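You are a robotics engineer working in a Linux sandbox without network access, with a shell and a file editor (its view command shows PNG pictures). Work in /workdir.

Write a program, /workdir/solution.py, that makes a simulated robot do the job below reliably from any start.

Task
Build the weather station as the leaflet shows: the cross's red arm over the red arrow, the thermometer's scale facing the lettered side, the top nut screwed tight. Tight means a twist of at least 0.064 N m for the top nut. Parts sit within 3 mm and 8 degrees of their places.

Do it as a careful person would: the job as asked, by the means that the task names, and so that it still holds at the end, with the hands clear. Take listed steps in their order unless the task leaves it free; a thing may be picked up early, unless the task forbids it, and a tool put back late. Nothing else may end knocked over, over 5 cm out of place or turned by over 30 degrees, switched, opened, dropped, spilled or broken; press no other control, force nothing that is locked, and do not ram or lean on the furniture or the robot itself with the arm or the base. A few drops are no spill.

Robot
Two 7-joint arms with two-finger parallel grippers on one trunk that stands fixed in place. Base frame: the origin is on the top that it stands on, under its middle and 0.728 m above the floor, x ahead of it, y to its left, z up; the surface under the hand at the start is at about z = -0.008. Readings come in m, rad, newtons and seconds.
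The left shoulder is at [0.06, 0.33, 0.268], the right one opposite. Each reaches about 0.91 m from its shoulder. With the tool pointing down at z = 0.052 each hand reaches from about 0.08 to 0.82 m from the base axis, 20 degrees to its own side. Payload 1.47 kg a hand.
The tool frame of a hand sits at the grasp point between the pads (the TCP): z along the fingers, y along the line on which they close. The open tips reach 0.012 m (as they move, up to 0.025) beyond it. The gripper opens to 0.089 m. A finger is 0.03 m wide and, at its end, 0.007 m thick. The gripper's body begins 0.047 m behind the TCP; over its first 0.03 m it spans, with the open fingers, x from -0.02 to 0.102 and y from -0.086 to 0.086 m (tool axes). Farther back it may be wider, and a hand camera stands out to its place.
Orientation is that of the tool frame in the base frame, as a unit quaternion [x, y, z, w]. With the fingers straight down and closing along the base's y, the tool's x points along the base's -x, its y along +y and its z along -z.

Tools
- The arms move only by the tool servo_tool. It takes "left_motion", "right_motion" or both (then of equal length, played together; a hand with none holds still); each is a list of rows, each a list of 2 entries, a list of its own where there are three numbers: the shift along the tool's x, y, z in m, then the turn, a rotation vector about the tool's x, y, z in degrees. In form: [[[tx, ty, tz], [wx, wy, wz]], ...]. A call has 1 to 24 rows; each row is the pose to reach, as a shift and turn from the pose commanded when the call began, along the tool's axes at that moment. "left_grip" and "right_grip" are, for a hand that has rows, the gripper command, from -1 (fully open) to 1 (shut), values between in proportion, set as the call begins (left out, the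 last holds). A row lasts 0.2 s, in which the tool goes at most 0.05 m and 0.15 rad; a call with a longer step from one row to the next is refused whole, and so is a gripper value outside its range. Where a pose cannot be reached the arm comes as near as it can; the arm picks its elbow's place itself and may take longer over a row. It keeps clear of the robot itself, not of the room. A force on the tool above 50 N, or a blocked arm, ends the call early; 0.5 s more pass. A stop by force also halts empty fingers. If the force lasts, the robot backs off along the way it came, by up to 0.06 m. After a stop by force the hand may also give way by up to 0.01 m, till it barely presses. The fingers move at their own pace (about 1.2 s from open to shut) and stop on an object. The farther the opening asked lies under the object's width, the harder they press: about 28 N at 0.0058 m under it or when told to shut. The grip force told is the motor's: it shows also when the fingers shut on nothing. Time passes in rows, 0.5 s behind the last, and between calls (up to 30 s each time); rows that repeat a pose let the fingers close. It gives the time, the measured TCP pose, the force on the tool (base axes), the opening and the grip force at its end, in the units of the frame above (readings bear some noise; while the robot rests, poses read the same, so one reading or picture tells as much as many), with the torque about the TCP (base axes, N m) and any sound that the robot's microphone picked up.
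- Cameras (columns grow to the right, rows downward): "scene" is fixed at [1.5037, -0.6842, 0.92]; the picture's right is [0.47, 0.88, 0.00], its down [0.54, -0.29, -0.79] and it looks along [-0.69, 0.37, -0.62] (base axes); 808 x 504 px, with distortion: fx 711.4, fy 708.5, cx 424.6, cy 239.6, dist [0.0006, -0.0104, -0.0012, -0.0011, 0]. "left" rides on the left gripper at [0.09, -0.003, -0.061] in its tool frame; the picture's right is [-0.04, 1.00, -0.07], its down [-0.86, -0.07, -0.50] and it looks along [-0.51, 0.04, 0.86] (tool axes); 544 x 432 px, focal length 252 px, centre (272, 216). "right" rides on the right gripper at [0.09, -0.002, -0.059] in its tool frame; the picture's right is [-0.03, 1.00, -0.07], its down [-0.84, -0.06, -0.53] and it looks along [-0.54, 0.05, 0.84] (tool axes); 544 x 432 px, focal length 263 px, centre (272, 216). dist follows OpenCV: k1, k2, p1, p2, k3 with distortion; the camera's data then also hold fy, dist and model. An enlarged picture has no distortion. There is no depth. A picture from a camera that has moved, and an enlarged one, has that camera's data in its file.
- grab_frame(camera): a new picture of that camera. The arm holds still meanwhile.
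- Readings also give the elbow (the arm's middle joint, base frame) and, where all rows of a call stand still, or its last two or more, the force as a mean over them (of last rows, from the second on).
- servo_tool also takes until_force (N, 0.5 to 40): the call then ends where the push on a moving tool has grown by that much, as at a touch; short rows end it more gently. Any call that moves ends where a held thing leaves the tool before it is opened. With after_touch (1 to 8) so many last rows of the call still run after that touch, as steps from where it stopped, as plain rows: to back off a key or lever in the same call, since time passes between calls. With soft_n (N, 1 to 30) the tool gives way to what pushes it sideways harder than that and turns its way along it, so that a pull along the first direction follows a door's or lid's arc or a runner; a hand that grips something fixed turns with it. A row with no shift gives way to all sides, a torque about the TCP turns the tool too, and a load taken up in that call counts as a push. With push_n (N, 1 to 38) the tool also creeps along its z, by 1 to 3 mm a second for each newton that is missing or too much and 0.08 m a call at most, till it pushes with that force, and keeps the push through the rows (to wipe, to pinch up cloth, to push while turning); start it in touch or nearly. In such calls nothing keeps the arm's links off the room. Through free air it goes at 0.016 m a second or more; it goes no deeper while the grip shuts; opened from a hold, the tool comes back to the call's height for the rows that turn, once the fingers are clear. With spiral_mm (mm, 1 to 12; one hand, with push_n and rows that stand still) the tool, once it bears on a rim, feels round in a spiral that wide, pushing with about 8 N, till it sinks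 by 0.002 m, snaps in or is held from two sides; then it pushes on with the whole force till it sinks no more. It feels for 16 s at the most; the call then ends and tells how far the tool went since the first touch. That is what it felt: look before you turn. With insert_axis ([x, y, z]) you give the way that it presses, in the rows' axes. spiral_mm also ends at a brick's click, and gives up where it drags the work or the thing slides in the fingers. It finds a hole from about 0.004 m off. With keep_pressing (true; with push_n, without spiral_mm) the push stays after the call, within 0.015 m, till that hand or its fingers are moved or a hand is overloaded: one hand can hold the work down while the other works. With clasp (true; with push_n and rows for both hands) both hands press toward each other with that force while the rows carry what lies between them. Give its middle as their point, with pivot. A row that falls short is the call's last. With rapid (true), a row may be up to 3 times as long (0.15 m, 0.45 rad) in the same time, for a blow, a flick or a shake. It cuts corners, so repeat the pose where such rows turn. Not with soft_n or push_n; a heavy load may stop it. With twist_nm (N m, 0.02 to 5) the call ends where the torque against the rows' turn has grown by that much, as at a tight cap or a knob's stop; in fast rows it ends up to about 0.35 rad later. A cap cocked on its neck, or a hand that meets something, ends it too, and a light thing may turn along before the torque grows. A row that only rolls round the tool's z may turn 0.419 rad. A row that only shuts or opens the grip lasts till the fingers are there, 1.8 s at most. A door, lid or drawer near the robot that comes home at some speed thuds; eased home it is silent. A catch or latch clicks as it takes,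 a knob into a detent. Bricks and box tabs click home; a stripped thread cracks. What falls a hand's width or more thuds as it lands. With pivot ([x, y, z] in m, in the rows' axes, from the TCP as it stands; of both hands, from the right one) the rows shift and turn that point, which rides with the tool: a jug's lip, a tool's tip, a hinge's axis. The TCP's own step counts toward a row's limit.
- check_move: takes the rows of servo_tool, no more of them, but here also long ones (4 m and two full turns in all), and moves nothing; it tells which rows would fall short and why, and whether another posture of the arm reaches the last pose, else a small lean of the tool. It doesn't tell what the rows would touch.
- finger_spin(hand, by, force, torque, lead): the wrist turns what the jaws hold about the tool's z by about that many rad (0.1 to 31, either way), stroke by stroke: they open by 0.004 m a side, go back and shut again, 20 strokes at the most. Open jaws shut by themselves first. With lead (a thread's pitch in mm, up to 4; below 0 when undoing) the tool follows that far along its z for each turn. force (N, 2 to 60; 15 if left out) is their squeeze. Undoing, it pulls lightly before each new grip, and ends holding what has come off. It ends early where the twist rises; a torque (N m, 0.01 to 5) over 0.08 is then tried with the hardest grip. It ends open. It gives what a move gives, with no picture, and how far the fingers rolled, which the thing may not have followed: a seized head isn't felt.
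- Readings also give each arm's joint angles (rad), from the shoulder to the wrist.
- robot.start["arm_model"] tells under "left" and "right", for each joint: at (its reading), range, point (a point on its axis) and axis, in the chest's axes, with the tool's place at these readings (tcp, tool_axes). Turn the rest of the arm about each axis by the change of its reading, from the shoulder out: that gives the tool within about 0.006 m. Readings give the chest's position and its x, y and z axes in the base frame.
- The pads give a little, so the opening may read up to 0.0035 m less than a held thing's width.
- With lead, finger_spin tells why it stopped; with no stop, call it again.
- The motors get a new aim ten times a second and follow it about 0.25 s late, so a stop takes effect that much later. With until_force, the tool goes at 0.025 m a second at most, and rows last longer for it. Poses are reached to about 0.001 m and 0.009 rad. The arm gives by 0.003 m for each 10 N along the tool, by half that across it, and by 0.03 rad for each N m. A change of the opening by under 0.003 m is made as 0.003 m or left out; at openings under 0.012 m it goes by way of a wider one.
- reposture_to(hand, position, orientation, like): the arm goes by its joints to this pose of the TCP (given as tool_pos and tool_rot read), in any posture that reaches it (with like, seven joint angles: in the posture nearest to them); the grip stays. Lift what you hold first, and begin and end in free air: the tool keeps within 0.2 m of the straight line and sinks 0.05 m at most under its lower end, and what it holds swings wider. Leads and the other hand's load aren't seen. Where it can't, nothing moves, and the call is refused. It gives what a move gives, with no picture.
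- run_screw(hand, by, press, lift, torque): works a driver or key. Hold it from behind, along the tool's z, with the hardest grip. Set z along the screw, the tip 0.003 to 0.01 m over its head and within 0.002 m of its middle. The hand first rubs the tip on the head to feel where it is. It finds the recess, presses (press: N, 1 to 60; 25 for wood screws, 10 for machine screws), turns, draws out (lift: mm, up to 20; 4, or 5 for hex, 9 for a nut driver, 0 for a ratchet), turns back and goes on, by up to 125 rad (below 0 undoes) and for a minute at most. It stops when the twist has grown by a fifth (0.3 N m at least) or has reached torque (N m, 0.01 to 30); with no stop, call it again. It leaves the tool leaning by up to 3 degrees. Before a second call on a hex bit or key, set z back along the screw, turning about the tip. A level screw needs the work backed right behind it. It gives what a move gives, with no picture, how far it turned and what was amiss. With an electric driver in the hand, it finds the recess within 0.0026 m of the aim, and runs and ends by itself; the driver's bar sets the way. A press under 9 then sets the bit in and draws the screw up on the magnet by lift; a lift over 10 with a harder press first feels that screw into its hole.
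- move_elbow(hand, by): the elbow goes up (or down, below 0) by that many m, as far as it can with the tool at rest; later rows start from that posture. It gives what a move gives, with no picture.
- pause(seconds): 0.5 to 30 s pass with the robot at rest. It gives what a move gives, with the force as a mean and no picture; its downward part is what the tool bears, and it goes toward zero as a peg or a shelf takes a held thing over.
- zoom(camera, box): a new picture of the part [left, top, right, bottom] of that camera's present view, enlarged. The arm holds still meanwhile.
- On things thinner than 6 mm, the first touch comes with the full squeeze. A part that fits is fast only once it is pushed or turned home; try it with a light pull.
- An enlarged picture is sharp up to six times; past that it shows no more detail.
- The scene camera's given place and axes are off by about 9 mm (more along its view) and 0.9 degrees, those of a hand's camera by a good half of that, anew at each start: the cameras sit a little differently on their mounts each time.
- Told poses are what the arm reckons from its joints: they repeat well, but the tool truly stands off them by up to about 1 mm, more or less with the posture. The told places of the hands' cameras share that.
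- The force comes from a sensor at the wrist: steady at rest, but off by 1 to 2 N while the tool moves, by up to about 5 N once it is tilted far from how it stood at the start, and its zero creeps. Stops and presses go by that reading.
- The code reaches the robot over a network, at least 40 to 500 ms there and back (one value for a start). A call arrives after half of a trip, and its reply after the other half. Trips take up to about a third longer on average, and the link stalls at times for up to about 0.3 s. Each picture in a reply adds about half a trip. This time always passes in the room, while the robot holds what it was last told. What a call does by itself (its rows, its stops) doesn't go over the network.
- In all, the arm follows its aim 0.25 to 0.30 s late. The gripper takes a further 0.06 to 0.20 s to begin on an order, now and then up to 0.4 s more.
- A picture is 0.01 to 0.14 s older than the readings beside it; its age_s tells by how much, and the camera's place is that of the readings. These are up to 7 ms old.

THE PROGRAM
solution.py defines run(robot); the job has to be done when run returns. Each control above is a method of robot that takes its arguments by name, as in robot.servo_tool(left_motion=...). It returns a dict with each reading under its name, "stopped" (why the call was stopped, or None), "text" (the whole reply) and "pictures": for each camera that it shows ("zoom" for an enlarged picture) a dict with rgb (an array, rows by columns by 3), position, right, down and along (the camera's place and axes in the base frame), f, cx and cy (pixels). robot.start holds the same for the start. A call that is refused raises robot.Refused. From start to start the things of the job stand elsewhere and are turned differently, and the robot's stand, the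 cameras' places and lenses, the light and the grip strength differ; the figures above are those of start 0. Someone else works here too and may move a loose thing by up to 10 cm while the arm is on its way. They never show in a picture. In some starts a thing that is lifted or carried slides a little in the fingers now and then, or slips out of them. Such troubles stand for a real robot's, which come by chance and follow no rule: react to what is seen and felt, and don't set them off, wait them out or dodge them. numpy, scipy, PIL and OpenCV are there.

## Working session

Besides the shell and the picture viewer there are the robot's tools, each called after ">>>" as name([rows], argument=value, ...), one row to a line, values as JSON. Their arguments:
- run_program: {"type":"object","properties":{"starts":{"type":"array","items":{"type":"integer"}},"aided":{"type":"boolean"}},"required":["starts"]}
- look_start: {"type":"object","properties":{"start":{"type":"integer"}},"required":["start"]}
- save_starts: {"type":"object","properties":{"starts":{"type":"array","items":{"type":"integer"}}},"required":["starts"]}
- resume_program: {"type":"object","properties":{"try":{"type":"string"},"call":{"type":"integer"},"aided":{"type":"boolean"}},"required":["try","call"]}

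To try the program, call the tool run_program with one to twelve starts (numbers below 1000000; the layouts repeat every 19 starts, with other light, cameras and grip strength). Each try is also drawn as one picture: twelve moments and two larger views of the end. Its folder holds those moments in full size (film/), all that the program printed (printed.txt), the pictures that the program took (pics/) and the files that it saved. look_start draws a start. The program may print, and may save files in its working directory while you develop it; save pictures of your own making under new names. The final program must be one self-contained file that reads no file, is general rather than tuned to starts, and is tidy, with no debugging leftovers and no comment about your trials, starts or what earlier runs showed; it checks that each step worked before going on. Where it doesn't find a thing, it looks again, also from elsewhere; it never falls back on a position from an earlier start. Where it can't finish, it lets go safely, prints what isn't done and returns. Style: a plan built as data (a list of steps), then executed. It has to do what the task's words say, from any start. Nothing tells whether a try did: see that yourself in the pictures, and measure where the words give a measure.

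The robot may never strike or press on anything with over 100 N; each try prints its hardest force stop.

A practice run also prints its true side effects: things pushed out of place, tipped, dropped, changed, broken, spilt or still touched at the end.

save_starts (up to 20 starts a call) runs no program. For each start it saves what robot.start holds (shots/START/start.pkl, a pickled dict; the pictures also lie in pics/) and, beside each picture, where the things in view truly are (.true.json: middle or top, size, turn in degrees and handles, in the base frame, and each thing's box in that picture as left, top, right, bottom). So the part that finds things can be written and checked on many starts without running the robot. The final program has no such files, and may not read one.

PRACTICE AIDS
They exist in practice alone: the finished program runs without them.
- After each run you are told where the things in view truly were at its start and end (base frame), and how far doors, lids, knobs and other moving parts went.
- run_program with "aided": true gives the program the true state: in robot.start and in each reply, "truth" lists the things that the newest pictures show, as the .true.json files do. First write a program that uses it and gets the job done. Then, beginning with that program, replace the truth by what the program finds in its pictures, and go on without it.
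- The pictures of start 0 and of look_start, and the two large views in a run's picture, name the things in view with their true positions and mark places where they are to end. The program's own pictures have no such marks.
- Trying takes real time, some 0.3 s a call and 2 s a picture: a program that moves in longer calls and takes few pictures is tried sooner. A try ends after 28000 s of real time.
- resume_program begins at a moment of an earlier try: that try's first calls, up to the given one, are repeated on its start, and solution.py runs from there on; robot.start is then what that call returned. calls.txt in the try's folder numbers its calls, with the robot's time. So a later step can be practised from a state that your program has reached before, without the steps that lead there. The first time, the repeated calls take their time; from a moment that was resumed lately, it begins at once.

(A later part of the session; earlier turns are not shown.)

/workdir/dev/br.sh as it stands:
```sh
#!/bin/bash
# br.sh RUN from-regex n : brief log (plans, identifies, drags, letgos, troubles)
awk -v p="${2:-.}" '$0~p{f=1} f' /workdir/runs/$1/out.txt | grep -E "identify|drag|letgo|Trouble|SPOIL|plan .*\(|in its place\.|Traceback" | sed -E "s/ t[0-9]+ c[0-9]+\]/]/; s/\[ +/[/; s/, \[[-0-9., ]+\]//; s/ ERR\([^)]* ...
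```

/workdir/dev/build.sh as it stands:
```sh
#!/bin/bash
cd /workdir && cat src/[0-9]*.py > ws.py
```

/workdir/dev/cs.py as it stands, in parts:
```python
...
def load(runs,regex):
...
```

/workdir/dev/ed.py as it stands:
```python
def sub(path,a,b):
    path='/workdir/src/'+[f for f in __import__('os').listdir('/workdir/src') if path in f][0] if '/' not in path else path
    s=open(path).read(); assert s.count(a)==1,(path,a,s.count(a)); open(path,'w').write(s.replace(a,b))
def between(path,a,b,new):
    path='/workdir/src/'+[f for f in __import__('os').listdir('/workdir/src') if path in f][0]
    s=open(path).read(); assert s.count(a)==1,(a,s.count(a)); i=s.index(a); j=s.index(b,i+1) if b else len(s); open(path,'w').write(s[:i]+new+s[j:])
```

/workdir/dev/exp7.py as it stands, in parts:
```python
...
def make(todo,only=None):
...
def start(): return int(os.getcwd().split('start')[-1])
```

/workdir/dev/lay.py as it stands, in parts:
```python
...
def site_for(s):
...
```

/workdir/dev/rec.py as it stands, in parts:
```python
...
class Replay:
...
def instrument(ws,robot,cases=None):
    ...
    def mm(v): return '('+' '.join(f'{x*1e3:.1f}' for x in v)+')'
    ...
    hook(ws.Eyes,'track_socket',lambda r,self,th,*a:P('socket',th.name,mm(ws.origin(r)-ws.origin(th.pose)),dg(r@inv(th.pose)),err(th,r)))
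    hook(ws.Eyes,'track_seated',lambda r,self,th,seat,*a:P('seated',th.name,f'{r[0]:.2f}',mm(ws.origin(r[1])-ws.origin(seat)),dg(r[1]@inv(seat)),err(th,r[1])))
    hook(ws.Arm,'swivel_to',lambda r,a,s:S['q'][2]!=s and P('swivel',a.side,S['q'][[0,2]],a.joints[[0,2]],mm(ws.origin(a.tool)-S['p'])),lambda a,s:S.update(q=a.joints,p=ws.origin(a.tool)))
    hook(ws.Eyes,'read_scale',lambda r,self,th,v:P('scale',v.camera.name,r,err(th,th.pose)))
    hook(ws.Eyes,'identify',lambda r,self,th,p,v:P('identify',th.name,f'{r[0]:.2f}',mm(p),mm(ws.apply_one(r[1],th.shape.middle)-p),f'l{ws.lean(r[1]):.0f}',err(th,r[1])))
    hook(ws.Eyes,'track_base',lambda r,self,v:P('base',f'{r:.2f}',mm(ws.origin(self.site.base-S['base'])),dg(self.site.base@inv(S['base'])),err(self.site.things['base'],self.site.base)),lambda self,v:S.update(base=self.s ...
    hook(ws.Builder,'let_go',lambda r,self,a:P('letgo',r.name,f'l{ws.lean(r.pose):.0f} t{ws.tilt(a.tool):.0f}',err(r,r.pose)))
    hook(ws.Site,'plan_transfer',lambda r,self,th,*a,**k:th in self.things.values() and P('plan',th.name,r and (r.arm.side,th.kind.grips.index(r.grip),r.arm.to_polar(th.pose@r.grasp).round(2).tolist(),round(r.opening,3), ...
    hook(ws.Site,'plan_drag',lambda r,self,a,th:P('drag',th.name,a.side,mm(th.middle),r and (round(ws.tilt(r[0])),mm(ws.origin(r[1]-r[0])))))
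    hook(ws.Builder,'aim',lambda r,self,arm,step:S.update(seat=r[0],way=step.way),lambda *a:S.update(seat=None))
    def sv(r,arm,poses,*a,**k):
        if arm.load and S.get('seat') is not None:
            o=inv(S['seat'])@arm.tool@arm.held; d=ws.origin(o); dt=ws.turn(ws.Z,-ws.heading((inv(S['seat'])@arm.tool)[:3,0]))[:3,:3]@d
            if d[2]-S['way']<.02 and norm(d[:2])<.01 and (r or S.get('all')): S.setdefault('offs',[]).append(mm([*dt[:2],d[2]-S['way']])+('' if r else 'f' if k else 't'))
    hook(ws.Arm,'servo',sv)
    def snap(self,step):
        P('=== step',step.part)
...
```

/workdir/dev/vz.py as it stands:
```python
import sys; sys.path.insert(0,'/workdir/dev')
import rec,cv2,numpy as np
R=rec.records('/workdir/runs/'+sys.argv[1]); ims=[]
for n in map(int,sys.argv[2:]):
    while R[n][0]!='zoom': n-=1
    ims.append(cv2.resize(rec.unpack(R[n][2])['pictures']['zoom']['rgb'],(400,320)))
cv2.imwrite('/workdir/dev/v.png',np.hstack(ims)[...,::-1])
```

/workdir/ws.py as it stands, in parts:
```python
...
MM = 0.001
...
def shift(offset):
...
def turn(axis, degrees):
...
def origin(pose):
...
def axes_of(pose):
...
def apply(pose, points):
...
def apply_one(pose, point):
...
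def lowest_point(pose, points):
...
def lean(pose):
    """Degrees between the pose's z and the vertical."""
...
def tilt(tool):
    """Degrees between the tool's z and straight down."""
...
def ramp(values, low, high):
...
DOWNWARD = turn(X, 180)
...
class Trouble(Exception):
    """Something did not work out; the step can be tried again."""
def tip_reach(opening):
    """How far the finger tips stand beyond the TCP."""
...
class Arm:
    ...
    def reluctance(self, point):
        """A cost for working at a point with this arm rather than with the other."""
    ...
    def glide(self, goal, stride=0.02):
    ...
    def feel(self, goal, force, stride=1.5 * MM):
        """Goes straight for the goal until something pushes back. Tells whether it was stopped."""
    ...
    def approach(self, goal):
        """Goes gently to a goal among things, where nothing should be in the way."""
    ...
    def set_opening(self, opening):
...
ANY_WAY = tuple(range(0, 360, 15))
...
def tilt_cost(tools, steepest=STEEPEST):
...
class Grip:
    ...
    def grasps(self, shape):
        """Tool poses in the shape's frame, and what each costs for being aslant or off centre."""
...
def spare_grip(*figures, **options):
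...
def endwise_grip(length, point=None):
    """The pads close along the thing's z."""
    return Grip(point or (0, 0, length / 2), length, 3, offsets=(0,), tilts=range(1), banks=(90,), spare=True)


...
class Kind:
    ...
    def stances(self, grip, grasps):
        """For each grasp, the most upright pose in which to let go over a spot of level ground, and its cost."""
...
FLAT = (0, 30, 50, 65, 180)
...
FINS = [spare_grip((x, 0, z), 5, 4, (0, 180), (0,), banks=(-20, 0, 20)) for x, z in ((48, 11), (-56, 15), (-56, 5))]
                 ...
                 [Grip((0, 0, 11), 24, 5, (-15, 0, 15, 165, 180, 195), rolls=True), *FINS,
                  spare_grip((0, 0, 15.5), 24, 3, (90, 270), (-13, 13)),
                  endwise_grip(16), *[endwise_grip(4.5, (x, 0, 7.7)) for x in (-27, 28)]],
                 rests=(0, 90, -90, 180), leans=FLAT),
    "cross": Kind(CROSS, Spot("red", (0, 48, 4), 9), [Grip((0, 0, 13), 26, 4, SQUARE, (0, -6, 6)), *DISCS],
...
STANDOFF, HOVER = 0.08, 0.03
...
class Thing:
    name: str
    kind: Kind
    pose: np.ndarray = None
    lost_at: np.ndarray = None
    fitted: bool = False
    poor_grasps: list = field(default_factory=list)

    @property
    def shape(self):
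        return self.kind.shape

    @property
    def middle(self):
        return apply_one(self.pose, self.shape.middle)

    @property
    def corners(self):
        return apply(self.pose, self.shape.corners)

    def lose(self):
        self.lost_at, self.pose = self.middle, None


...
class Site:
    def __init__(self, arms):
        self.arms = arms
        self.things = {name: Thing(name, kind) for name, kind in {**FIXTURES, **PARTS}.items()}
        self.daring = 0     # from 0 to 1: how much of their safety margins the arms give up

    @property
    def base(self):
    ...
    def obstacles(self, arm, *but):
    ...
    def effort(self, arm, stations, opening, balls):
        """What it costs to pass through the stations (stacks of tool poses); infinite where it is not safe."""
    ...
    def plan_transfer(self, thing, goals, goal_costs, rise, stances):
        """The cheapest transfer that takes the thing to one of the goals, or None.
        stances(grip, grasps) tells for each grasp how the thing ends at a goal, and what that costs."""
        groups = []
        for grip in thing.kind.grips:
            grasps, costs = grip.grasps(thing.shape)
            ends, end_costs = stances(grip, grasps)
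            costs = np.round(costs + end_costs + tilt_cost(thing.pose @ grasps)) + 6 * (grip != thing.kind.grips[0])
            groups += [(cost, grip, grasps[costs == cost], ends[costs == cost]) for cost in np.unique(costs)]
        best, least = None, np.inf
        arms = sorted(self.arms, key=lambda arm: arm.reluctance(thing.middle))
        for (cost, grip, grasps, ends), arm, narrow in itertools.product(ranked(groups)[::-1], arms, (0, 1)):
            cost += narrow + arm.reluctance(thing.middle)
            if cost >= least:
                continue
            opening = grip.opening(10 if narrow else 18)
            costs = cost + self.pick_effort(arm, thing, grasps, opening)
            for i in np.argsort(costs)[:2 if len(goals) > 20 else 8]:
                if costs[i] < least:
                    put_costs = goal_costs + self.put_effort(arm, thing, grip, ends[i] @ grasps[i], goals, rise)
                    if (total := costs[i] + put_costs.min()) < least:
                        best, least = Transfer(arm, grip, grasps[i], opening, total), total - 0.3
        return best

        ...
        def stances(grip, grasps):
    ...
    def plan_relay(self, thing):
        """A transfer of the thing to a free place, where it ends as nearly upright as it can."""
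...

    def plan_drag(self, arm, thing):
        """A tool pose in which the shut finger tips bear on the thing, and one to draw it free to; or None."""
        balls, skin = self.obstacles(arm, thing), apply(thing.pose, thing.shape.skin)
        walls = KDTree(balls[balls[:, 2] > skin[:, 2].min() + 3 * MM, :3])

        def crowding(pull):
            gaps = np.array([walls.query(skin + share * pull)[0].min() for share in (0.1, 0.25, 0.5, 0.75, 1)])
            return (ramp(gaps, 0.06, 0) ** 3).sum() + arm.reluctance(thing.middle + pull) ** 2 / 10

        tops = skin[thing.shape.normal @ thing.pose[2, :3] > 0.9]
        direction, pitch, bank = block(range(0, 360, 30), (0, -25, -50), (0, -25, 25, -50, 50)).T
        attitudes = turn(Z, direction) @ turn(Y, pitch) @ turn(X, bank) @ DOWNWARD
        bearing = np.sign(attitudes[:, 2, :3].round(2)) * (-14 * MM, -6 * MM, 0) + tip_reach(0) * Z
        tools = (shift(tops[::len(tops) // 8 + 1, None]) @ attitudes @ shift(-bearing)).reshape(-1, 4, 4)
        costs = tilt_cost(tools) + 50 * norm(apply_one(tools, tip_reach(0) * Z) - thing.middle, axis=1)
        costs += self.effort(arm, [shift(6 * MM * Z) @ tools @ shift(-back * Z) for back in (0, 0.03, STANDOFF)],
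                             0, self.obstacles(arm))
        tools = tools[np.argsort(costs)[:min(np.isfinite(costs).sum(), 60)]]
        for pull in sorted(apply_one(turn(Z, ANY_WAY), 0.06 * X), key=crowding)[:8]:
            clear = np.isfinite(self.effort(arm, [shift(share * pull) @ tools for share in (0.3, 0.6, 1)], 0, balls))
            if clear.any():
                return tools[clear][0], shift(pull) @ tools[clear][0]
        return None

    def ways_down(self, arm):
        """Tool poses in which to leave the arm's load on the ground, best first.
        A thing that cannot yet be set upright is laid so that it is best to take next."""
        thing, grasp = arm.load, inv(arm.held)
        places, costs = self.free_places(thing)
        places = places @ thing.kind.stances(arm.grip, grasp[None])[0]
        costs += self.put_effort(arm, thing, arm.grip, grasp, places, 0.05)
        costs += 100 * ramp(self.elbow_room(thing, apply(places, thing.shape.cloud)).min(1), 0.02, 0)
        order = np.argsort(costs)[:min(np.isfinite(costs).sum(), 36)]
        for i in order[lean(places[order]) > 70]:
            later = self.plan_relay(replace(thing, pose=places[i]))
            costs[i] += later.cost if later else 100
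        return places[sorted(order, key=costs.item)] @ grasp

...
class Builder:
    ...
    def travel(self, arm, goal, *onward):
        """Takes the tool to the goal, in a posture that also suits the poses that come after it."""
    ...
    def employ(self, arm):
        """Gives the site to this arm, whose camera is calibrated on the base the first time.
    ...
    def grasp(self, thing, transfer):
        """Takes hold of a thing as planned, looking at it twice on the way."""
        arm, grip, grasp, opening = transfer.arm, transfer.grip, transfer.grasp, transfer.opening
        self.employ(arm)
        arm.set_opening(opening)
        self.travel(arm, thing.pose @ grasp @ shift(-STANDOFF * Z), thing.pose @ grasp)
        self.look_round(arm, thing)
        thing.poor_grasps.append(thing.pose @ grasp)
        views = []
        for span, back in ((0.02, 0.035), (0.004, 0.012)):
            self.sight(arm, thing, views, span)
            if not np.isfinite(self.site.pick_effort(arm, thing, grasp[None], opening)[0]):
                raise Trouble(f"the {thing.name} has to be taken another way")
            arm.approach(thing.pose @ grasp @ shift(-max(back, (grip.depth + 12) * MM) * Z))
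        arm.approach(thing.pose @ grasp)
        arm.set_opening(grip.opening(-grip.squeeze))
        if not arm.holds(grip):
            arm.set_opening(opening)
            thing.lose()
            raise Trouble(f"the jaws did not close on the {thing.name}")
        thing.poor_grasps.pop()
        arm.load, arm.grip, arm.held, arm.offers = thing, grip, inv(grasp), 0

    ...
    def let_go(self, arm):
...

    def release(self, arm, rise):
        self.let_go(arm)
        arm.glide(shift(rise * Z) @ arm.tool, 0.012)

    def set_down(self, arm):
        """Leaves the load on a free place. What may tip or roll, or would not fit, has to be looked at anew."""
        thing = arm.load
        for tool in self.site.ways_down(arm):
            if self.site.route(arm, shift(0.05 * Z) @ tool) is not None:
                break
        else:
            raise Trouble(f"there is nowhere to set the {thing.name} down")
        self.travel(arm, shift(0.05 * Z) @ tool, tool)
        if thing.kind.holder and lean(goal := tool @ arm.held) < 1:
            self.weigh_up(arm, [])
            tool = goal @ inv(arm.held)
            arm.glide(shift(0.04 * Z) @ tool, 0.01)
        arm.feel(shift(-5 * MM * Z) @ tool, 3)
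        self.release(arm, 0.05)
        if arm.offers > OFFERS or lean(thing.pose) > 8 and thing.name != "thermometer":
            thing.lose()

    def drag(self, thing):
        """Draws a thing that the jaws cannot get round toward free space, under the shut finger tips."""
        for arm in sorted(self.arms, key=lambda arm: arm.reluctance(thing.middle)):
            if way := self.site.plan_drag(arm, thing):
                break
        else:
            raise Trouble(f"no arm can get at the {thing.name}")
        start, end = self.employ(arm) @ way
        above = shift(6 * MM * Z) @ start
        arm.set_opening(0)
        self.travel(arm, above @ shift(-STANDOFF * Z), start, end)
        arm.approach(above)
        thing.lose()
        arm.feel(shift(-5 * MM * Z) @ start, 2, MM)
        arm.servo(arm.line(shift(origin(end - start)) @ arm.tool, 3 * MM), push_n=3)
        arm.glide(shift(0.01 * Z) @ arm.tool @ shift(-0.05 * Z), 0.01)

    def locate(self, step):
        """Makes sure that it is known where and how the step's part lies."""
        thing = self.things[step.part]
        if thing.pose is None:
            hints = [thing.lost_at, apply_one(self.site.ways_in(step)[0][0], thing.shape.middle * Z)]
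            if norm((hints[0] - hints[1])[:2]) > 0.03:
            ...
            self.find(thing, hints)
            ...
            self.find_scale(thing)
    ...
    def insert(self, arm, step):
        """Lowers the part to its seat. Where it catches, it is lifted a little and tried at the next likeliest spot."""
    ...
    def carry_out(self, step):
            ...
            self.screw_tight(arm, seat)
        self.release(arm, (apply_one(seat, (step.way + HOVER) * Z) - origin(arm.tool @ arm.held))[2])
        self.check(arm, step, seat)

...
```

```bash
cd /workdir && dev/py vz.py 025_start209 832 834 885; dev/py cl.py 025_start209 835 842 spacer;  dev/py cl.py 025_start209 836 840 rotor | sed 's/.*\[(/[(/'; awk '/step upper/{f=1} /step rotor/{f=0} f' runs/025_start209/out.txt | grep -v swivel | cut -c1-170 | tail -14
```

```text
835 t1733 {} [ 0.4964 -0.1158  0.2167] [0.2, 0.3, -1.6] 0.022  [([0.512, -0.111, 0.127], 0)]
836 t1734 {} [ 0.4975 -0.1159  0.1992] [0.1, 0.6, -1.5] 0.022  [([0.512, -0.111, 0.127], 0)]
837 t1737 {'until_force': 2.5} [ 0.4981 -0.116   0.1944] [-0.1, 0.4, -0.8] 0.022 stopped in row 11  [([0.512, -0.111, 0.127], 0)]
838 t1738 {} [ 0.498  -0.1159  0.1963] [0.3, 0.5, -1.7] 0.022  [([0.512, -0.111, 0.127], 0)]
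839 t1739 {} [ 0.4971 -0.1143  0.1961] [0.1, 0.3, -1.5] 0.022  [([0.512, -0.111, 0.127], 0)]
840 t1741 {'until_force': 2.5} [ 0.4977 -0.1147  0.1944] [0.1, 0.3, -0.6] 0.022 stopped in row 7 ( [([0.512, -0.111, 0.127], 0)]
841 t1742 {} [ 0.4962 -0.1141  0.1963] [0.3, 0.2, -1.3] 0.022  [([0.512, -0.111, 0.127], 0)]
842 t1744 {} [ 0.4956 -0.1162  0.1961] [0.4, 0.3, -1.6] 0.022  [([0.512, -0.111, 0.127], 0)]
[([0.512, -0.098, 0.18], 6)]
[([0.513, -0.098, 0.175], 6)]
[([0.513, -0.098, 0.177], 6)]
[([0.512, -0.096, 0.177], 6)]
[([0.512, -0.096, 0.175], 6)]
[ 750 t1556 c247] letgo upper spacer l0 t0 ERR(2.4 -5.3 -5.1) yaw0 tilt0/0
Trouble: the upper spacer has to be taken anew
[ 752 t1561 c247] === step upper spacer
[ 760 t1583 c253] identify upper spacer 0.95 (592.4 -229.3 3.9) (-1.6 5.4 5.3) l1 ERR(0.8 0.1 0.2) yaw-0 tilt1/0
[ 760 t1583 c253] plan upper spacer ('right', 0, [11.26, 0.54, 0.03, 105.53, 0.91, -0.23], 0.036, 't0 c2')
[ 763 t1593 c253] track upper spacer 0.95 (-0.3 -0.7 -0.5) (-0.9 -0.0 -0.0) ERR(0.5 -0.5 -0.3) yaw-0 tilt0/0
[ 765 t1596 c253] track upper spacer 0.96 (-0.2 0.1 0.4) (-0.0 0.0 -0.0) ERR(0.3 -0.4 0.1) yaw-0 tilt0/0
[ 771 t1607 c254] base 0.97 (0.0 0.0 0.0) (0.0 0.0 0.0) ERR(-0.1 -0.1 -0.6) yaw0 tilt0/0
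[ 773 t1607 c254] load upper spacer 0.94 (-1.9 -0.7 0.0) (-0.0 -0.1 -0.0) ERR(0.3 -1.9 -0.8) yaw0 tilt0/1 w 0.0168 17.8
[ 775 t1610 c254] socket mast (0.4 0.0 0.1) (0.1 0.3 0.5) ERR(0.4 -0.7 -0.5) yaw2 tilt0/0
      touches (-0.1 -0.3 -9.2) (0.1 -0.0 -9.3) (-0.4 0.6 -9.7) (0.7 -0.2 -9.4) (-0.5 -0.7 -42.5)
[ 793 t1643 c254] letgo upper spacer l0 t0 ERR(1.1 -0.7 -1.0) yaw-0 tilt0/0
[ 795 t1646 c254] seated upper spacer 0.91 (0.4 0.7 0.0) (0.1 -0.5 0.0) ERR(0.5 -0.1 -0.5) yaw0 tilt1/0
The upper spacer is in its place.
```

View /workdir/dev/v.png

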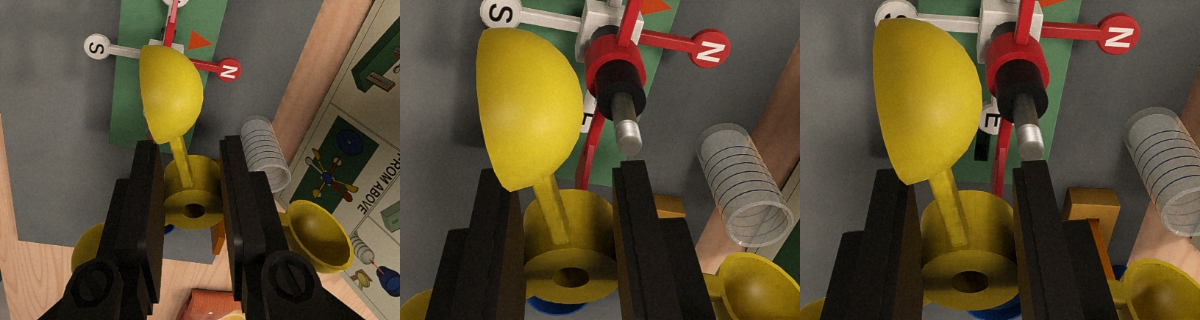

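```bash
cd /workdir; bash dev/br.sh 027_start5 'plan vane' 75; cat dev/pf2.py
```

```text
[882] plan vane (right, 0, 0.042, t0 c3)
[898] letgo vane l41 t41 tilt41/90
[920] identify vane 0.90 (474 185 11) (-1 8 0) l89 tilt89/90
[920] drag vane left (473 194 12) (0, (60 0 0))
SPOILT vane
[934] identify vane 0.89 (473 194 12) (1 0 0) l89 tilt89/90
[939] plan vane (left, 5, 0.034, t90 c32)
[956] letgo vane l50 t40 tilt50/90
[968] identify vane 0.91 (515 -276 23) (12 0 -11) l89 tilt89/90
[968] plan vane (right, 4, 0.042, t90 c27)
Trouble: the jaws did not close on the vane
[986] identify vane 0.90 (530 -276 14) (-1 2 -2) l91 tilt91/90
[991] plan vane (right, 4, 0.042, t80 c29)
Trouble: the vane has to be taken another way
[1000] plan vane (right, 5, 0.034, t90 c32)
[1014] letgo vane l50 t40 tilt50/90
[1024] identify vane 0.89 (515 -275 23) (-8 -6 -10) l90 tilt90/90
[1024] plan vane (right, 4, 0.042, t90 c28)
Trouble: the right arm did not get through: stopped in row 8 (right hand): the held thing left the t
[1035] letgo vane l90 t10 tilt90/90
[1044] identify vane 0.88 (510 -281 56) (-5 -3 -44) l89 tilt89/90
[1048] plan vane (right, 4, 0.042, t80 c27)
Trouble: the jaws did not close on the vane
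[1067] identify vane 0.87 (505 -284 16) (1 -1 -4) l91 tilt91/90
[1069] plan vane (right, 1, 0.023, t62 c29)
Trouble: the vane has to be taken another way
[1078] plan vane (right, 4, 0.042, t80 c30)
Trouble: the jaws did not close on the vane
[1096] identify vane 0.88 (507 -285 15) (1 -1 -4) l91 tilt91/90
[1098] plan vane (right, 5, 0.034, t90 c31)
[1111] letgo vane l50 t40 tilt50/90
[1124] identify vane 0.90 (515 -275 23) (-8 -6 -11) l89 tilt89/90
[1124] plan vane (right, 5, 0.034, t90 c31)
[1137] letgo vane l50 t40 tilt50/90
[1150] identify vane 0.90 (515 -275 22) (-9 -5 -10) l89 tilt89/90
[1150] plan vane (right, 5, 0.034, t90 c31)
[1163] letgo vane l50 t40 tilt50/90
[1176] identify vane 0.90 (515 -275 22) (-9 -5 -10) l89 tilt89/90
[1176] plan vane (right, 5, 0.034, t90 c31)
[1189] letgo vane l50 t40 tilt50/90
[1202] identify vane 0.90 (515 -274 23) (-9 -5 -10) l89 tilt89/90
[1202] plan vane (right, 5, 0.034, t90 c31)
[1215] letgo vane l50 t40 tilt50/90
[1228] identify vane 0.90 (515 -275 23) (-8 -5 -10) l90 tilt90/90
Trouble: no arm can bring the vane to its place
[1231] plan vane (right, 5, 0.034, t90 c31)
[1244] letgo vane l50 t40 tilt50/90
[1257] identify vane 0.90 (515 -274 22) (-10 -5 -10) l89 tilt89/90
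[1257] plan vane (right, 5, 0.034, t90 c31)
[1270] letgo vane l50 t40 tilt50/90
[1283] identify vane 0.90 (515 -275 22) (-10 -5 -10) l89 tilt89/90
[1283] plan vane (right, 5, 0.034, t90 c31)
[1296] letgo vane l50 t40 tilt50/90
[1309] identify vane 0.90 (515 -275 23) (-10 -5 -10) l90 tilt90/90
[1309] plan vane (right, 5, 0.034, t90 c31)
[1322] letgo vane l50 t40 tilt50/90
[1335] identify vane 0.90 (515 -275 23) (-9 -6 -10) l89 tilt89/90
[1335] plan vane (right, 5, 0.034, t90 c31)
[1348] letgo vane l50 t40 tilt50/90
[1361] identify vane 0.90 (515 -275 23) (-10 -6 -10) l89 tilt89/90
Trouble: no arm can bring the vane to its place
"""planner on fallen parts that touch something; follows relays until the part can be fitted"""
from lay import *
rng=np.random.default_rng(int(sys.argv[3]) if len(sys.argv)>3 else 1)
for k,st in enumerate(PLAN):
  if not re.search(sys.argv[1],st.part) or st.part=='upper spacer': continue
  for rest in PARTS[st.part].rests[st.part=='mast':]:
    o=[]; t0=time.time()
    for rep in range(int(sys.argv[2])):
        b=site_for(int(rng.integers(19))); s=b.site
        for a in b.arms: a.board=1
        for p in PLAN[:k]: t=b.things[p.part]; t.pose=s.ways_in(p)[0][0]; t.fitted=True
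        th=b.things[st.part]; taken=KDTree(np.vstack([apply(t.pose,t.shape.cloud) for t in s.known(th,b.things['board'])]))
        gap=lambda P:taken.query(apply(P,th.shape.cloud))[0].min()
        while 1:
            P=s.base@shift((rng.normal()*.15,rng.normal()*.1,0))@turn(Z,rng.uniform(0,360))@turn(X,rest)@shift(-th.shape.middle)
            P=shift((s.ground(apply_one(P,th.shape.middle))-lowest_point(P,th.shape.corners))*Z)@P
            on=s.outside('base',apply_one(P,th.shape.middle))<0
            if gap(shift(.01*Z*on)@P)>.005: break
        if rep%2 and not on:
            d=unit((s.centre-origin(P))*(1,1,0))
            for _ in range(100):
                if gap(shift(.002*d)@P)<.004: break
                P=shift(.002*d)@P
        th.pose=P; txt=''
        for it in range(3):
            for s.daring in(0,.5,1):
                pl=s.plan_fitting(st); rel=not pl
                pl=pl or s.plan_relay(th)
                if pl: break
            if not pl: txt+='NONE'+str((apply_one(inv(s.base),th.middle)*1e3).round().astype(int)[:2]); pickle.dump({n:t.pose for n,t in b.things.items()},open(f'none_{st.part[:3]}{rest}_{rep}.pkl','wb')); break
            a,gr,g,op,_=pl.__dict__.values(); txt+=f'g{th.kind.grips.index(gr)}'+'!'*int(2*s.daring)
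            if not rel: break
            L=lean(th.kind.stances(gr,g[None])[0][0]); txt+=f'>{L:.0f}'
            if L<70 or len(sys.argv)<5: break
            a.load,a.grip,a.held=th,gr,inv(g); th.pose=shift(.3*Z)@P; th.pose=P=s.ways_down(a)[0]@a.held; a.load=None
        o.append(txt)
    print(st.part,rest,*o,f'{(time.time()-t0)/len(o):.0f}s',flush=True)
```

```bash
cd /workdir && dev/py cl.py 027_start5 975 980 vane; dev/py cl.py 027_start5 1031 1034 vane;  dev/py cl.py 027_start5 1058 1060 vane; cat > /tmp/t.py <<'E'
from lay import *
k=PARTS['vane']
for i,g in enumerate(k.grips):
    G,c=g.grasps(VANE); e,ec=k.stances(g,G)
    for rest in (90,180):
        t=c+ec+tilt_cost(turn(X,rest)@G); j=t.argmin() if len(t) else None
        if j is not None: print(i,rest,len(G),round(t[j],1),'pick tilt',round(tilt(turn(X,rest)@G[j])),'put tilt',round(tilt(e[j]@G[j])),'lean',round(lean(e[j])),'fall',round(lowest_point(e[j],VANE.corners)*1e3))
E
dev/py /tmp/t.py; dev/py vz.py 027_start5 1124 1122 1120
```

```text
975 t2425 {'until_force': 5} [ 0.5441 -0.286   0.0508] [0.6, 1.1, -0.3] 0.0425  [([0.528, -0.275, 0.011], 90)]
976 t2427 {'until_force': 5} [ 0.5448 -0.2837  0.0362] [0.6, 1.0, 0.0] 0.0425  [([0.528, -0.275, 0.011], 90)]
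977 t2428 {'right_grip': 0.64} [ 0.5448 -0.2836  0.0362] [0.6, 0.9, 0.0] 0.0165  [([0.529, -0.273, 0.011], 90)]
978 t2430 {'right_grip': 0.05} [ 0.5448 -0.2835  0.0362] [0.6, 1.0, -0.1] 0.0425  [([0.529, -0.273, 0.011], 90)]
979 t2433 {} [ 0.5448 -0.2827  0.166 ] [0.6, 0.9, -0.4] 0.0425  [([0.529, -0.273, 0.011], 90)]
980 t2438 {} [ 0.5435 -0.3905  0.1746] [1.2, 0.7, -0.3] 0.0425  [([0.529, -0.273, 0.011], 90)]
1031 t2586 {'until_force': 5} [ 0.4901 -0.2803  0.0493] [-0.1, 1.7, -0.5] 0.0415  [([0.507, -0.281, 0.011], 90)]
1032 t2588 {'until_force': 5} [ 0.4919 -0.2826  0.0352] [0.0, 1.6, -0.5] 0.0415  [([0.507, -0.281, 0.011], 90)]
1033 t2590 {'right_grip': 0.64} [ 0.494  -0.2823  0.0377] [0.5, 2.1, 4.6] 0.0208  [([0.51, -0.283, 0.011], 90)]
1034 t2592 {} [ 0.4941 -0.2828  0.0777] [0.0, 1.8, -0.7] 0.016 stopped in row 8 ( [([0.505, -0.285, 0.011], 90)]
1058 t2658 {'right_grip': 0.05} [ 0.4868 -0.2868  0.037 ] [0.1, 1.7, -1.2] 0.0425  [([0.507, -0.286, 0.011], 90)]
1059 t2662 {} [ 0.4867 -0.2864  0.1659] [-0.1, 1.9, -1.1] 0.0425  [([0.507, -0.286, 0.011], 90)]
1060 t2666 {} [ 0.4771 -0.3404  0.1711] [0.7, 1.2, -0.8] 0.0425  [([0.507, -0.286, 0.011], 90)]
0 90 222 inf pick tilt 77 put tilt 60 lean 0 fall 8
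0 180 222 inf pick tilt 120 put tilt 60 lean 0 fall 8
1 90 151 inf pick tilt 70 put tilt 20 lean 180 fall 0
1 180 151 21.6 pick tilt 50 put tilt 65 lean 65 fall 0
2 90 160 inf pick tilt 70 put tilt 20 lean 180 fall 0
2 180 160 21.6 pick tilt 50 put tilt 65 lean 65 fall 0
3 90 133 inf pick tilt 70 put tilt 20 lean 180 fall 0
3 180 133 21.6 pick tilt 50 put tilt 65 lean 65 fall 0
4 90 56 9.3 pick tilt 50 put tilt 40 lean 0 fall 0
4 180 56 inf pick tilt 70 put tilt 60 lean 50 fall 0
5 90 21 22.0 pick tilt 30 put tilt 60 lean 30 fall 1
5 180 21 inf pick tilt 90 put tilt 40 lean 50 fall 0
```

View /workdir/dev/v.png

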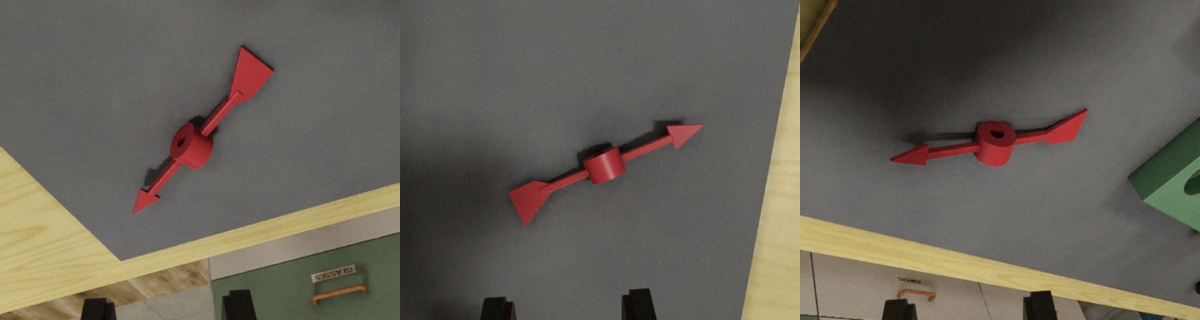

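```bash
cd /workdir && cat > /tmp/e.py <<'E'
from ed import *
sub('plan','''*FINS,
                  spare_grip((0, 0, 15.5), 24, 3, (90, 270), (-13, 13)),
''','''*FINS,
''')
sub('plan','''                 rests=(0, 90, -90, 180), leans=FLAT),''','''                 rests=(0, 90, -90, 180), leans=(0, 30, 40, 65, 180)),''')
sub('plan','offsets=(0,), tilts=range(1), banks=(90,), spare=True)','ANY_WAY, (0, -10, 10), range(1), (90,), spare=True)')
sub('site','''    poor_grasps: list = field(default_factory=list)
''','''    poor_grasps: list = field(default_factory=list)
    tried_grips: list = field(default_factory=list)
''')
sub('site','''            costs = np.round(costs + end_costs + tilt_cost(thing.pose @ grasps)) + 6 * (grip != thing.kind.grips[0])
''','''            costs = np.round(costs + end_costs + tilt_cost(thing.pose @ grasps))
            costs += (grip != thing.kind.grips[0]) * (6 + 3 * thing.tried_grips.count(grip))
''')
between('site','    def plan_drag','    def ways_down','''    def pinches(self, thing, opening):
        """A handful of tool poses in which two opposite faces of the thing lie between the pads."""
        skin, normals = apply(thing.pose, thing.shape.skin), thing.shape.normal @ axes_of(thing.pose).T
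        chance = np.random.default_rng(len(thing.tried_grips))
        direction, pitch, bank, *offset = chance.uniform((0, -50, -35, -12, -12, 2), (360, 50, 35, 12, 12, 9), (8000, 6)).T
        tools = (shift(chance.choice(skin, 8000)) @ turn(Z, direction) @ turn(Y, pitch) @ turn(X, bank) @ DOWNWARD
                 @ shift(np.transpose(offset) * MM - tip_reach(opening) * Z))
        x, y, z = np.moveaxis(apply(inv(tools), skin), -1, 0)
        between = (abs(x) < 13 * MM) & (abs(y) < opening / 2) & (z < tip_reach(opening) - 2 * MM)
        facing = between * (tools[:, :3, 1] @ normals.T)
        return tools[np.minimum(facing.max(1), -facing.min(1)) > 0.9]

    def plan_drag(self, arm, thing):
        """A tool pose and an opening with which to pinch the thing, and a shift toward free space; or None."""
        balls, skin = self.obstacles(arm, thing), apply(thing.pose, thing.shape.skin)
        walls = KDTree(balls[balls[:, 2] > skin[:, 2].min() + 3 * MM, :3])

        def crowding(pull):
            gaps = np.array([walls.query(skin + share * pull)[0].min() for share in (0.1, 0.25, 0.5, 0.75, 1)])
            return (ramp(gaps, 0.06, 0) ** 3).sum() + arm.reluctance(thing.middle + pull) ** 2 / 10

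        pulls = sorted(apply_one(turn(Z, ANY_WAY), (0.06, 0, 0.012)), key=crowding)[:8]
        for opening in (0.036, 0.02, 0.066):
            tools = self.pinches(thing, opening)
            closing = tip_reach(max(opening - 0.02, 0.018)) - tip_reach(opening)
            stations = [tools @ shift(depth * Z) for depth in (closing, -0.02, -STANDOFF)]
            costs = tilt_cost(tools) + self.effort(arm, stations, opening, self.obstacles(arm))
            tools = tools[np.argsort(costs)[:min(np.isfinite(costs).sum(), 40)]]
            for pull in pulls:
                stations = [shift(share * pull) @ tools for share in (0.3, 0.6, 1)]
                for tool in tools[np.isfinite(self.effort(arm, stations, opening, balls))]:
                    return tool, opening, pull
        return None

''')
sub('builder','''        thing.poor_grasps.append(thing.pose @ grasp)
''','''        thing.poor_grasps.append(thing.pose @ grasp)
        thing.tried_grips.append(grip)
''')
sub('builder','''    def release(self, arm, rise):
        self.let_go(arm)
        arm.glide(shift(rise * Z) @ arm.tool, 0.012)

''','''    def withdraw(self, arm):
        """Draws the open fingers out from round a thing, and then up."""
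        arm.glide(arm.tool @ shift(-0.025 * Z), 0.008)
        arm.glide(shift(0.03 * Z) @ arm.tool, 0.012)

''')
sub('builder','''        self.release(arm, 0.05)
''','''        self.let_go(arm)
        self.withdraw(arm)
''')
sub('builder','''        self.release(arm, (apply_one(seat, (step.way + HOVER) * Z) - origin(arm.tool @ arm.held))[2])
''','''        self.let_go(arm)
        arm.glide(shift((apply_one(seat, (step.way + HOVER) * Z) - origin(thing.pose)) * Z) @ arm.tool, 0.012)
''')
between('builder','    def drag','    def locate','''    def drag(self, thing):
        """Draws a thing that offers no proper grip toward free space, by whatever the jaws can get round."""
        for arm in sorted(self.arms, key=lambda arm: arm.reluctance(thing.middle)):
            if way := self.site.plan_drag(arm, thing):
                break
        else:
            raise Trouble(f"no arm can get at the {thing.name}")
        tool, opening, pull = way
        tool = self.employ(arm) @ tool
        arm.set_opening(opening)
        self.travel(arm, tool @ shift(-STANDOFF * Z), tool, shift(pull) @ tool)
        thing.lose()
        arm.approach(tool)
        arm.set_opening(0)
        arm.feel(shift(pull) @ tool, 8, 3 * MM)
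        arm.set_opening(opening)
        thing.lost_at += (origin(arm.tool) - origin(tool)) * (1, 1, 0)
        self.withdraw(arm)

''')
sub('site','''        chance = np.random.default_rng(len(thing.tried_grips))
        direction, pitch, bank, *offset = chance.uniform((0, -50, -35, -12, -12, 2), (360, 50, 35, 12, 12, 9), (8000, 6)).T
        tools = (shift(chance.choice(skin, 8000)) @''','''        points = self.chance.choice(skin, 8000)
        direction, pitch, bank, *offset = self.chance.uniform(
            (0, -50, -35, -12, -12, 2), (360, 50, 35, 12, 12, 9), (len(points), 6)).T
        tools = (shift(points) @''')
sub('site','''the arms give up
''','''the arms give up
        self.chance = np.random.default_rng(0)
''')
sub('/workdir/dev/rec.py',"(round(ws.tilt(r[0])),mm(ws.origin(r[1]-r[0])))","(round(ws.tilt(r[0])),r[1],mm(r[2]))")
E
dev/py /tmp/e.py && bash dev/build.sh; dev/py /tmp/t.py; cat > dev/dr.py <<'E'
from lay import *
import glob
N={'cro':'cross','low':'lower spacer','mas':'mast','van':'vane','rot':'rotor','nut':'nut','tub':'tube','fun':'funnel','the':'thermometer'}
for f in sorted(glob.glob('none_*.pkl')):
    b=site_for(0); s=b.site
    for n,p in pickle.load(open(f,'rb')).items(): b.things[n].pose=p
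    th=b.things[N[f[5:8]]]; t0=time.time()
    for s.daring in (.33,1):
        r=s.plan_relay(th) and 'relay' or s.plan_drag(b.arms[0],th) or s.plan_drag(b.arms[1],th)
        if r: break
    print(f,(apply_one(inv(s.base),th.middle)*1e3).round(),s.daring,r if r in(None,'relay') else (round(tilt(r[0])),r[1],(inv(s.base)[:3,:3]@r[2]*1e3).round()),f'{time.time()-t0:.0f}s',flush=True)
E
OMP_NUM_THREADS=1 timeout 550 dev/py dr.py
```

```text
0 90 222 inf pick tilt 77 put tilt 60 lean 0 fall 8
0 180 222 inf pick tilt 120 put tilt 60 lean 0 fall 8
1 90 151 inf pick tilt 70 put tilt 20 lean 180 fall 0
1 180 151 21.6 pick tilt 50 put tilt 65 lean 65 fall 0
2 90 160 inf pick tilt 70 put tilt 20 lean 180 fall 0
2 180 160 21.6 pick tilt 50 put tilt 65 lean 65 fall 0
3 90 133 inf pick tilt 70 put tilt 20 lean 180 fall 0
3 180 133 21.6 pick tilt 50 put tilt 65 lean 65 fall 0
4 90 63 21.6 pick tilt 0 put tilt 50 lean 40 fall 2
4 180 63 inf pick tilt 90 put tilt 50 lean 40 fall 2
5 90 6 24.9 pick tilt 45 put tilt 60 lean 30 fall 0
5 180 6 inf pick tilt 90 put tilt 90 lean 0 fall 45
6 90 6 24.9 pick tilt 45 put tilt 60 lean 30 fall 0
6 180 6 inf pick tilt 90 put tilt 60 lean 30 fall 0
none_cro0_9.pkl [ 48. -68. -29.] 1 None 32s
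none_low0_7.pkl [ 29. -59. -20.] 0.33 (7, 0.036, array([  8., -59.,  12.])) 23s
none_low0_9.pkl [-23. -58. -20.] 0.33 (14, 0.036, array([-24., -55.,  12.])) 22s
none_low90_0.pkl [465. -70. -28.] 1 None 5s
none_low90_3.pkl [ 50. -61. -19.] 1 None 29s
none_low90_5.pkl [-80.  58. -19.] 0.33 relay 4s
none_low90_6.pkl [20. 26.  9.] 0.33 (23, 0.066, array([38., 47., 12.])) 21s
none_low90_8.pkl [ 21. -29.   9.] 0.33 (22, 0.066, array([ 54., -25.,  12.])) 11s
none_mas95_4.pkl [-407. -189.  -27.] 0.33 (12, 0.036, array([ 2., 60., 12.])) 4s
none_mas95_9.pkl [-142.  -56.  -18.] 0.33 (10, 0.036, array([ 21., -56.,  12.])) 4s
none_van-90_3.pkl [ 77. -56. -16.] 0.33 (39, 0.02, array([-52., -29.,  12.])) 4s
none_van-90_7.pkl [-197.  209.  -25.] 0.33 (2, 0.036, array([-34.,  49.,  12.])) 2s
none_van180_11.pkl [ 15.  62. -24.] 1 None 44s
none_van90_11.pkl [-28.  20.  12.] 0.33 relay 0s
none_van90_7.pkl [140. -56. -16.] 0.33 (19, 0.036, array([49., 35., 12.])) 1s
none_van90_8.pkl [ 26. -19.  12.] 0.33 (31, 0.036, array([ -9., -59.,  12.])) 2s
```

```bash
cd /workdir && cat > solution.py <<'E'
import sys; sys.path.insert(0,'/workdir/dev')
import rec, exp7
def run(robot):
    A=['mast','cross','lower spacer','vane','upper spacer','rotor','nut']
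    todo={5:{p:'drag' for p in A[3:]}}.get(exp7.start(),{p:'drop' for p in A})
    rec.run(robot,patch=exp7.make(todo,only=A))
E
```

```text
(no output)
```

>>> run_program(starts=[5,13], aided=true)

```text
start 5: the program ran to its end; ended at 2475 s after 811 calls; force stops 0; side effects: none; picture: runs/030_start5/film.png
truly, at the start (base frame, m): mast middle [0.371, -0.174, 0.079], turned 75.0 degrees; direction cross middle [0.313, -0.274, 0.008], turned -176.0 degrees; spacer middle [0.553, -0.207, 0.008], turned -16.0 degrees; wind vane middle [0.549, -0.294, 0.013], turned -102.0 degrees; spacer middle [0.645, 0.215, 0.008], turned 179.0 degrees; wind cup rotor middle [0.505, 0.276, 0.013], turned -146.0 degrees; rain tube middle [0.379, 0.197, 0.037], turned 44.0 degrees; rain funnel middle [0.394, 0.349, 0.015], turned 145.0 degrees; thermometer middle [0.425, 0.218, 0.049], turned -98.0 degrees; top nut middle [0.59, 0.159, 0.008], turned -124.0 degrees; weather station base middle [0.488, 0.012, 0.014], turned 82.0 degrees; leaflet middle [0.192, 0.115, 0.123], turned 81.0 degrees; grey work board middle [0.508, 0.009, 0.005], turned 82.0 degrees; orange t-shirt middle [0.359, 0.627, 0.001], its own corners (two of the hem, then the upper outer ends) [[0.346, 0.74, 0.004], [0.421, 0.728, -0.002], [0.428, 0.647, 0.0], [0.3, 0.665, 0.001]], the middle of its top edge [0.369, 0.738, 0.0], 28% lying open
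truly, at the end (base frame, m): mast middle [0.486, -0.007, 0.085], turned 84.0 degrees; direction cross middle [0.486, -0.007, 0.078], turned 83.0 degrees; spacer middle [0.487, -0.007, 0.094], turned 7.0 degrees; wind vane middle [0.524, -0.282, 0.011], turned 26.0 degrees; spacer middle [0.645, 0.215, 0.008], turned 179.0 degrees; wind cup rotor middle [0.505, 0.276, 0.013], turned -146.0 degrees; rain tube middle [0.379, 0.197, 0.037], turned 44.0 degrees; rain funnel middle [0.394, 0.349, 0.015], turned 145.0 degrees; thermometer middle [0.425, 0.218, 0.049], turned -98.0 degrees; top nut middle [0.59, 0.159, 0.008], turned -124.0 degrees
3 placed; 8 troubles; Not fitted: vane, upper spacer, rotor, nut.

start 13: the program ran to its end; ended at 1711 s after 764 calls; force stops 0; side effects: none; picture: runs/030_start13/film.png
truly, at the start (base frame, m): mast middle [0.432, -0.215, 0.086], turned -87.0 degrees; direction cross middle [0.545, -0.352, 0.015], turned -87.0 degrees; spacer middle [0.661, -0.169, 0.015], turned 125.0 degrees; wind vane middle [0.694, -0.254, 0.02], turned -10.0 degrees; spacer middle [0.375, 0.348, 0.015], turned 120.0 degrees; wind cup rotor middle [0.532, 0.413, 0.016], turned -63.0 degrees; rain tube middle [0.384, 0.289, 0.045], turned -173.0 degrees; rain funnel middle [0.638, 0.213, 0.023], turned 104.0 degrees; thermometer middle [0.411, 0.179, 0.056], turned -87.0 degrees; top nut middle [0.538, 0.224, 0.015], turned -28.0 degrees; leaflet middle [0.202, -0.001, 0.131], turned 104.0 degrees; weather station base middle [0.511, -0.011, 0.021], turned 93.0 degrees; grey work board middle [0.531, -0.01, 0.013], turned 93.0 degrees
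truly, at the end (base frame, m): mast middle [0.511, -0.011, 0.092], turned -85.0 degrees; direction cross middle [0.511, -0.011, 0.085], turned 94.0 degrees; spacer middle [0.51, -0.107, 0.025], turned -123.0 degrees; wind vane middle [0.694, -0.254, 0.02], turned -10.0 degrees; spacer middle [0.375, 0.348, 0.015], turned 120.0 degrees; wind cup rotor middle [0.532, 0.413, 0.016], turned -63.0 degrees; rain tube middle [0.384, 0.289, 0.045], turned -173.0 degrees; rain funnel middle [0.638, 0.213, 0.023], turned 104.0 degrees; thermometer middle [0.411, 0.179, 0.056], turned -87.0 degrees; top nut middle [0.538, 0.224, 0.015], turned -28.0 degrees; orange t-shirt middle [0.267, 0.568, 0.009], its own corners (two of the hem, then the upper outer ends) [[0.234, 0.676, 0.012], [0.309, 0.679, 0.006], [0.332, 0.602, 0.007], [0.202, 0.594, 0.009]], the middle of its top edge [0.257, 0.679, 0.007], 28% lying open
2 placed; 9 troubles; Not fitted: lower spacer, vane, upper spacer, rotor, nut.
```

```bash
cd /workdir && bash dev/br.sh 030_start5 'plan vane' 36; grep -n " base " runs/030_start5/out.txt | head -5 | cut -c1-150; bash dev/br.sh 030_start13 . 50
```

```text
[124] plan vane (right, 2, 0.023, t0 c12)
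[136] letgo vane l33 t33 tilt33/90
[159] identify vane 0.89 (476 184 11) (-6 6 0) l88 tilt88/90
[159] drag vane left (469 190 11) (15, 0.066, (-60 0 12))
SPOILT vane
[176] identify vane 0.89 (458 191 11) (20 6 0) l89 tilt89/90
[181] plan vane (left, 4, 0.034, t90 c36)
[198] letgo vane l40 t50 tilt40/90
[211] identify vane 0.90 (515 -275 23) (14 -10 -11) l90 tilt90/90
[211] plan vane (right, 6, 0.022, t90 c34)
[228] letgo vane l30 t60 tilt30/90
[239] identify vane 0.91 (515 -274 31) (7 -8 -19) l89 tilt89/90
Trouble: no arm can bring the vane to its place
Trouble: no arm can bring the vane to its place
[247] drag vane right (523 -282 13) (2, 0.036, (-60 0 12))
[264] identify vane 0.90 (463 -282 13) (-0 -2 -1) l89 tilt89/90
[264] plan vane (left, 4, 0.034, t90 c43)
[281] letgo vane l40 t50 tilt40/90
[294] identify vane 0.90 (515 -275 26) (14 -12 -14) l90 tilt90/90
[294] plan vane (right, 6, 0.022, t90 c37)
[311] letgo vane l30 t60 tilt30/90
[322] identify vane 0.91 (516 -274 32) (8 -9 -19) l90 tilt90/90
[322] drag vane right (524 -284 12) (4, 0.036, (-60 0 12))
[342] identify vane 0.91 (464 -284 12) (-1 1 -0) l89 tilt89/90
[342] drag vane right (463 -282 12) (1, 0.036, (-60 0 12))
[358] identify vane 0.90 (403 -282 12) (3 -1 -0) l89 tilt89/90
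Trouble: no arm can bring the vane to its place
[361] plan vane (left, 4, 0.034, t90 c46)
[381] letgo vane l40 t50 tilt40/90
[394] identify vane 0.91 (515 -275 22) (15 -1 -10) l90 tilt90/90
[394] plan vane (right, 6, 0.022, t90 c39)
Trouble: the right arm did not get through: stopped in row 7 (right hand): the held thing left the t
[405] letgo vane l90 t35 tilt90/90
[413] identify vane 0.88 (530 -275 53) (0 -0 -41) l91 tilt91/90
[418] plan vane (right, 6, 0.022, t90 c42)
[434] letgo vane l30 t60 tilt30/90
1:[  13 t13 c1] search base scene ['0.97 (484.0 14.8 27.8) l0']
24:[  56 t131 c20] base 0.98 (0.0 0.0 0.0) (-0.0 0.0 -0.0) ERR(-1.0 -0.1 0.1) yaw-0 tilt0/0
26:[  60 t135 c20] socket base (-0.1 0.3 -0.4) (-0.0 0.1 0.1) ERR(-1.2 0.2 -0.3) yaw-0 tilt0/0
35:[  79 t180 c23] base 0.95 (0.0 0.0 0.0) (0.0 0.0 -0.0) ERR(-1.0 -0.1 0.1) yaw-0 tilt0/0
46:[ 108 t252 c25] base 0.98 (0.0 0.0 0.0) (0.0 0.0 0.0) ERR(-1.0 -0.1 0.1) yaw-0 tilt0/0
[33] identify tube 0.86 (381 290 44) (2 -1 0) l0 tilt0/0
[33] plan mast (right, 0, 0.026, t0 c6)
[55] letgo mast l46 t46 tilt46/1
SPOILT mast
[75] identify mast 0.88 (588 128 81) (0 0 0) l0 tilt0/0
[75] plan mast (left, 0, 0.026, t0 c3)
Trouble: the mast did not go home
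[145] letgo mast l0 t1 tilt0/0
The mast is in its place.
[147] plan cross (right, 0, 0.044, t0 c4)
[162] letgo cross l32 t32 tilt32/28
SPOILT cross
[182] identify cross 0.93 (569 -143 15) (10 -8 21) l28 tilt28/28
[182] plan cross (right, 0, 0.044, t20 c8)
[208] letgo cross l0 t20 tilt0/0
The cross is in its place.
[210] plan lower spacer (right, 0, 0.036, t0 c4)
[221] letgo lower spacer l39 t39 tilt39/90
SPOILT lower spacer
[240] identify lower spacer 0.65 (523 -120 44) (-11 12 -3) l95 tilt95/90
[252] identify lower spacer 0.66 (504 -120 44) (4 12 -2) l94 tilt94/90
[259] identify lower spacer 0.44 (385 -168 16) (30 -18 0) l108 tilt108/90
[278] identify lower spacer 0.68 (450 105 15) (17 28 -4) l91 tilt91/0
[286] identify lower spacer 0.44 (454 44 16) (2 -21 -3) l94 tilt94/90
[303] identify lower spacer 0.56 (462 20 15) (-6 1 -2) l85 tilt85/90
[311] identify lower spacer 0.19 (376 5 16) (-5 -120 116) l84 tilt84/90
Trouble: the right arm did not get through: None
Trouble: the left arm did not get through: None
Trouble: the right arm did not get through: None
[334] identify lower spacer 0.65 (523 -121 44) (-11 13 -3) l85 tilt85/90
[346] identify lower spacer 0.65 (499 -119 43) (8 10 -0) l93 tilt93/90
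[353] identify lower spacer 0.19 (384 -126 16) (3 -27 37) l62 tilt62/90
[364] identify lower spacer 0.49 (463 16 15) (-5 7 -3) l75 tilt75/90
[380] identify lower spacer 0.69 (436 159 15) (32 -25 -4) l95 tilt95/0
[388] identify lower spacer 0.40 (453 45 15) (2 -22 -3) l94 tilt94/90
[406] identify lower spacer 0.18 (375 5 15) (-0 -47 44) l83 tilt83/90
Trouble: the lower spacer was not where it had been
[417] identify lower spacer 0.70 (468 133 11) (0 -1 -0) l88 tilt88/0
[434] identify lower spacer 0.64 (523 -121 44) (-11 15 -3) l99 tilt99/90
[453] identify lower spacer 0.55 (616 234 15) (4 -3 -1) l81 tilt81/0
[461] identify lower spacer 0.47 (463 24 15) (-4 -0 -2) l19 tilt19/90
[469] identify lower spacer 0.63 (501 -110 44) (6 0 0) l83 tilt83/90
[486] identify lower spacer 0.56 (537 139 15) (4 -2 -4) l90 tilt90/90
[493] identify lower spacer 0.52 (561 35 15) (4 -3 0) l72 tilt72/90
Trouble: the lower spacer was not where it had been
[512] identify lower spacer 0.65 (468 132 11) (0 0 -0) l87 tilt87/0
[529] identify lower spacer 0.64 (523 -121 44) (-11 12 -2) l86 tilt86/90
[547] identify lower spacer 0.59 (616 234 15) (4 -4 -2) l99 tilt99/0
[555] identify lower spacer 0.55 (463 21 15) (-7 -0 -3) l97 tilt97/90
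[563] identify lower spacer 0.63 (500 -110 44) (7 0 -1) l85 tilt85/90
```

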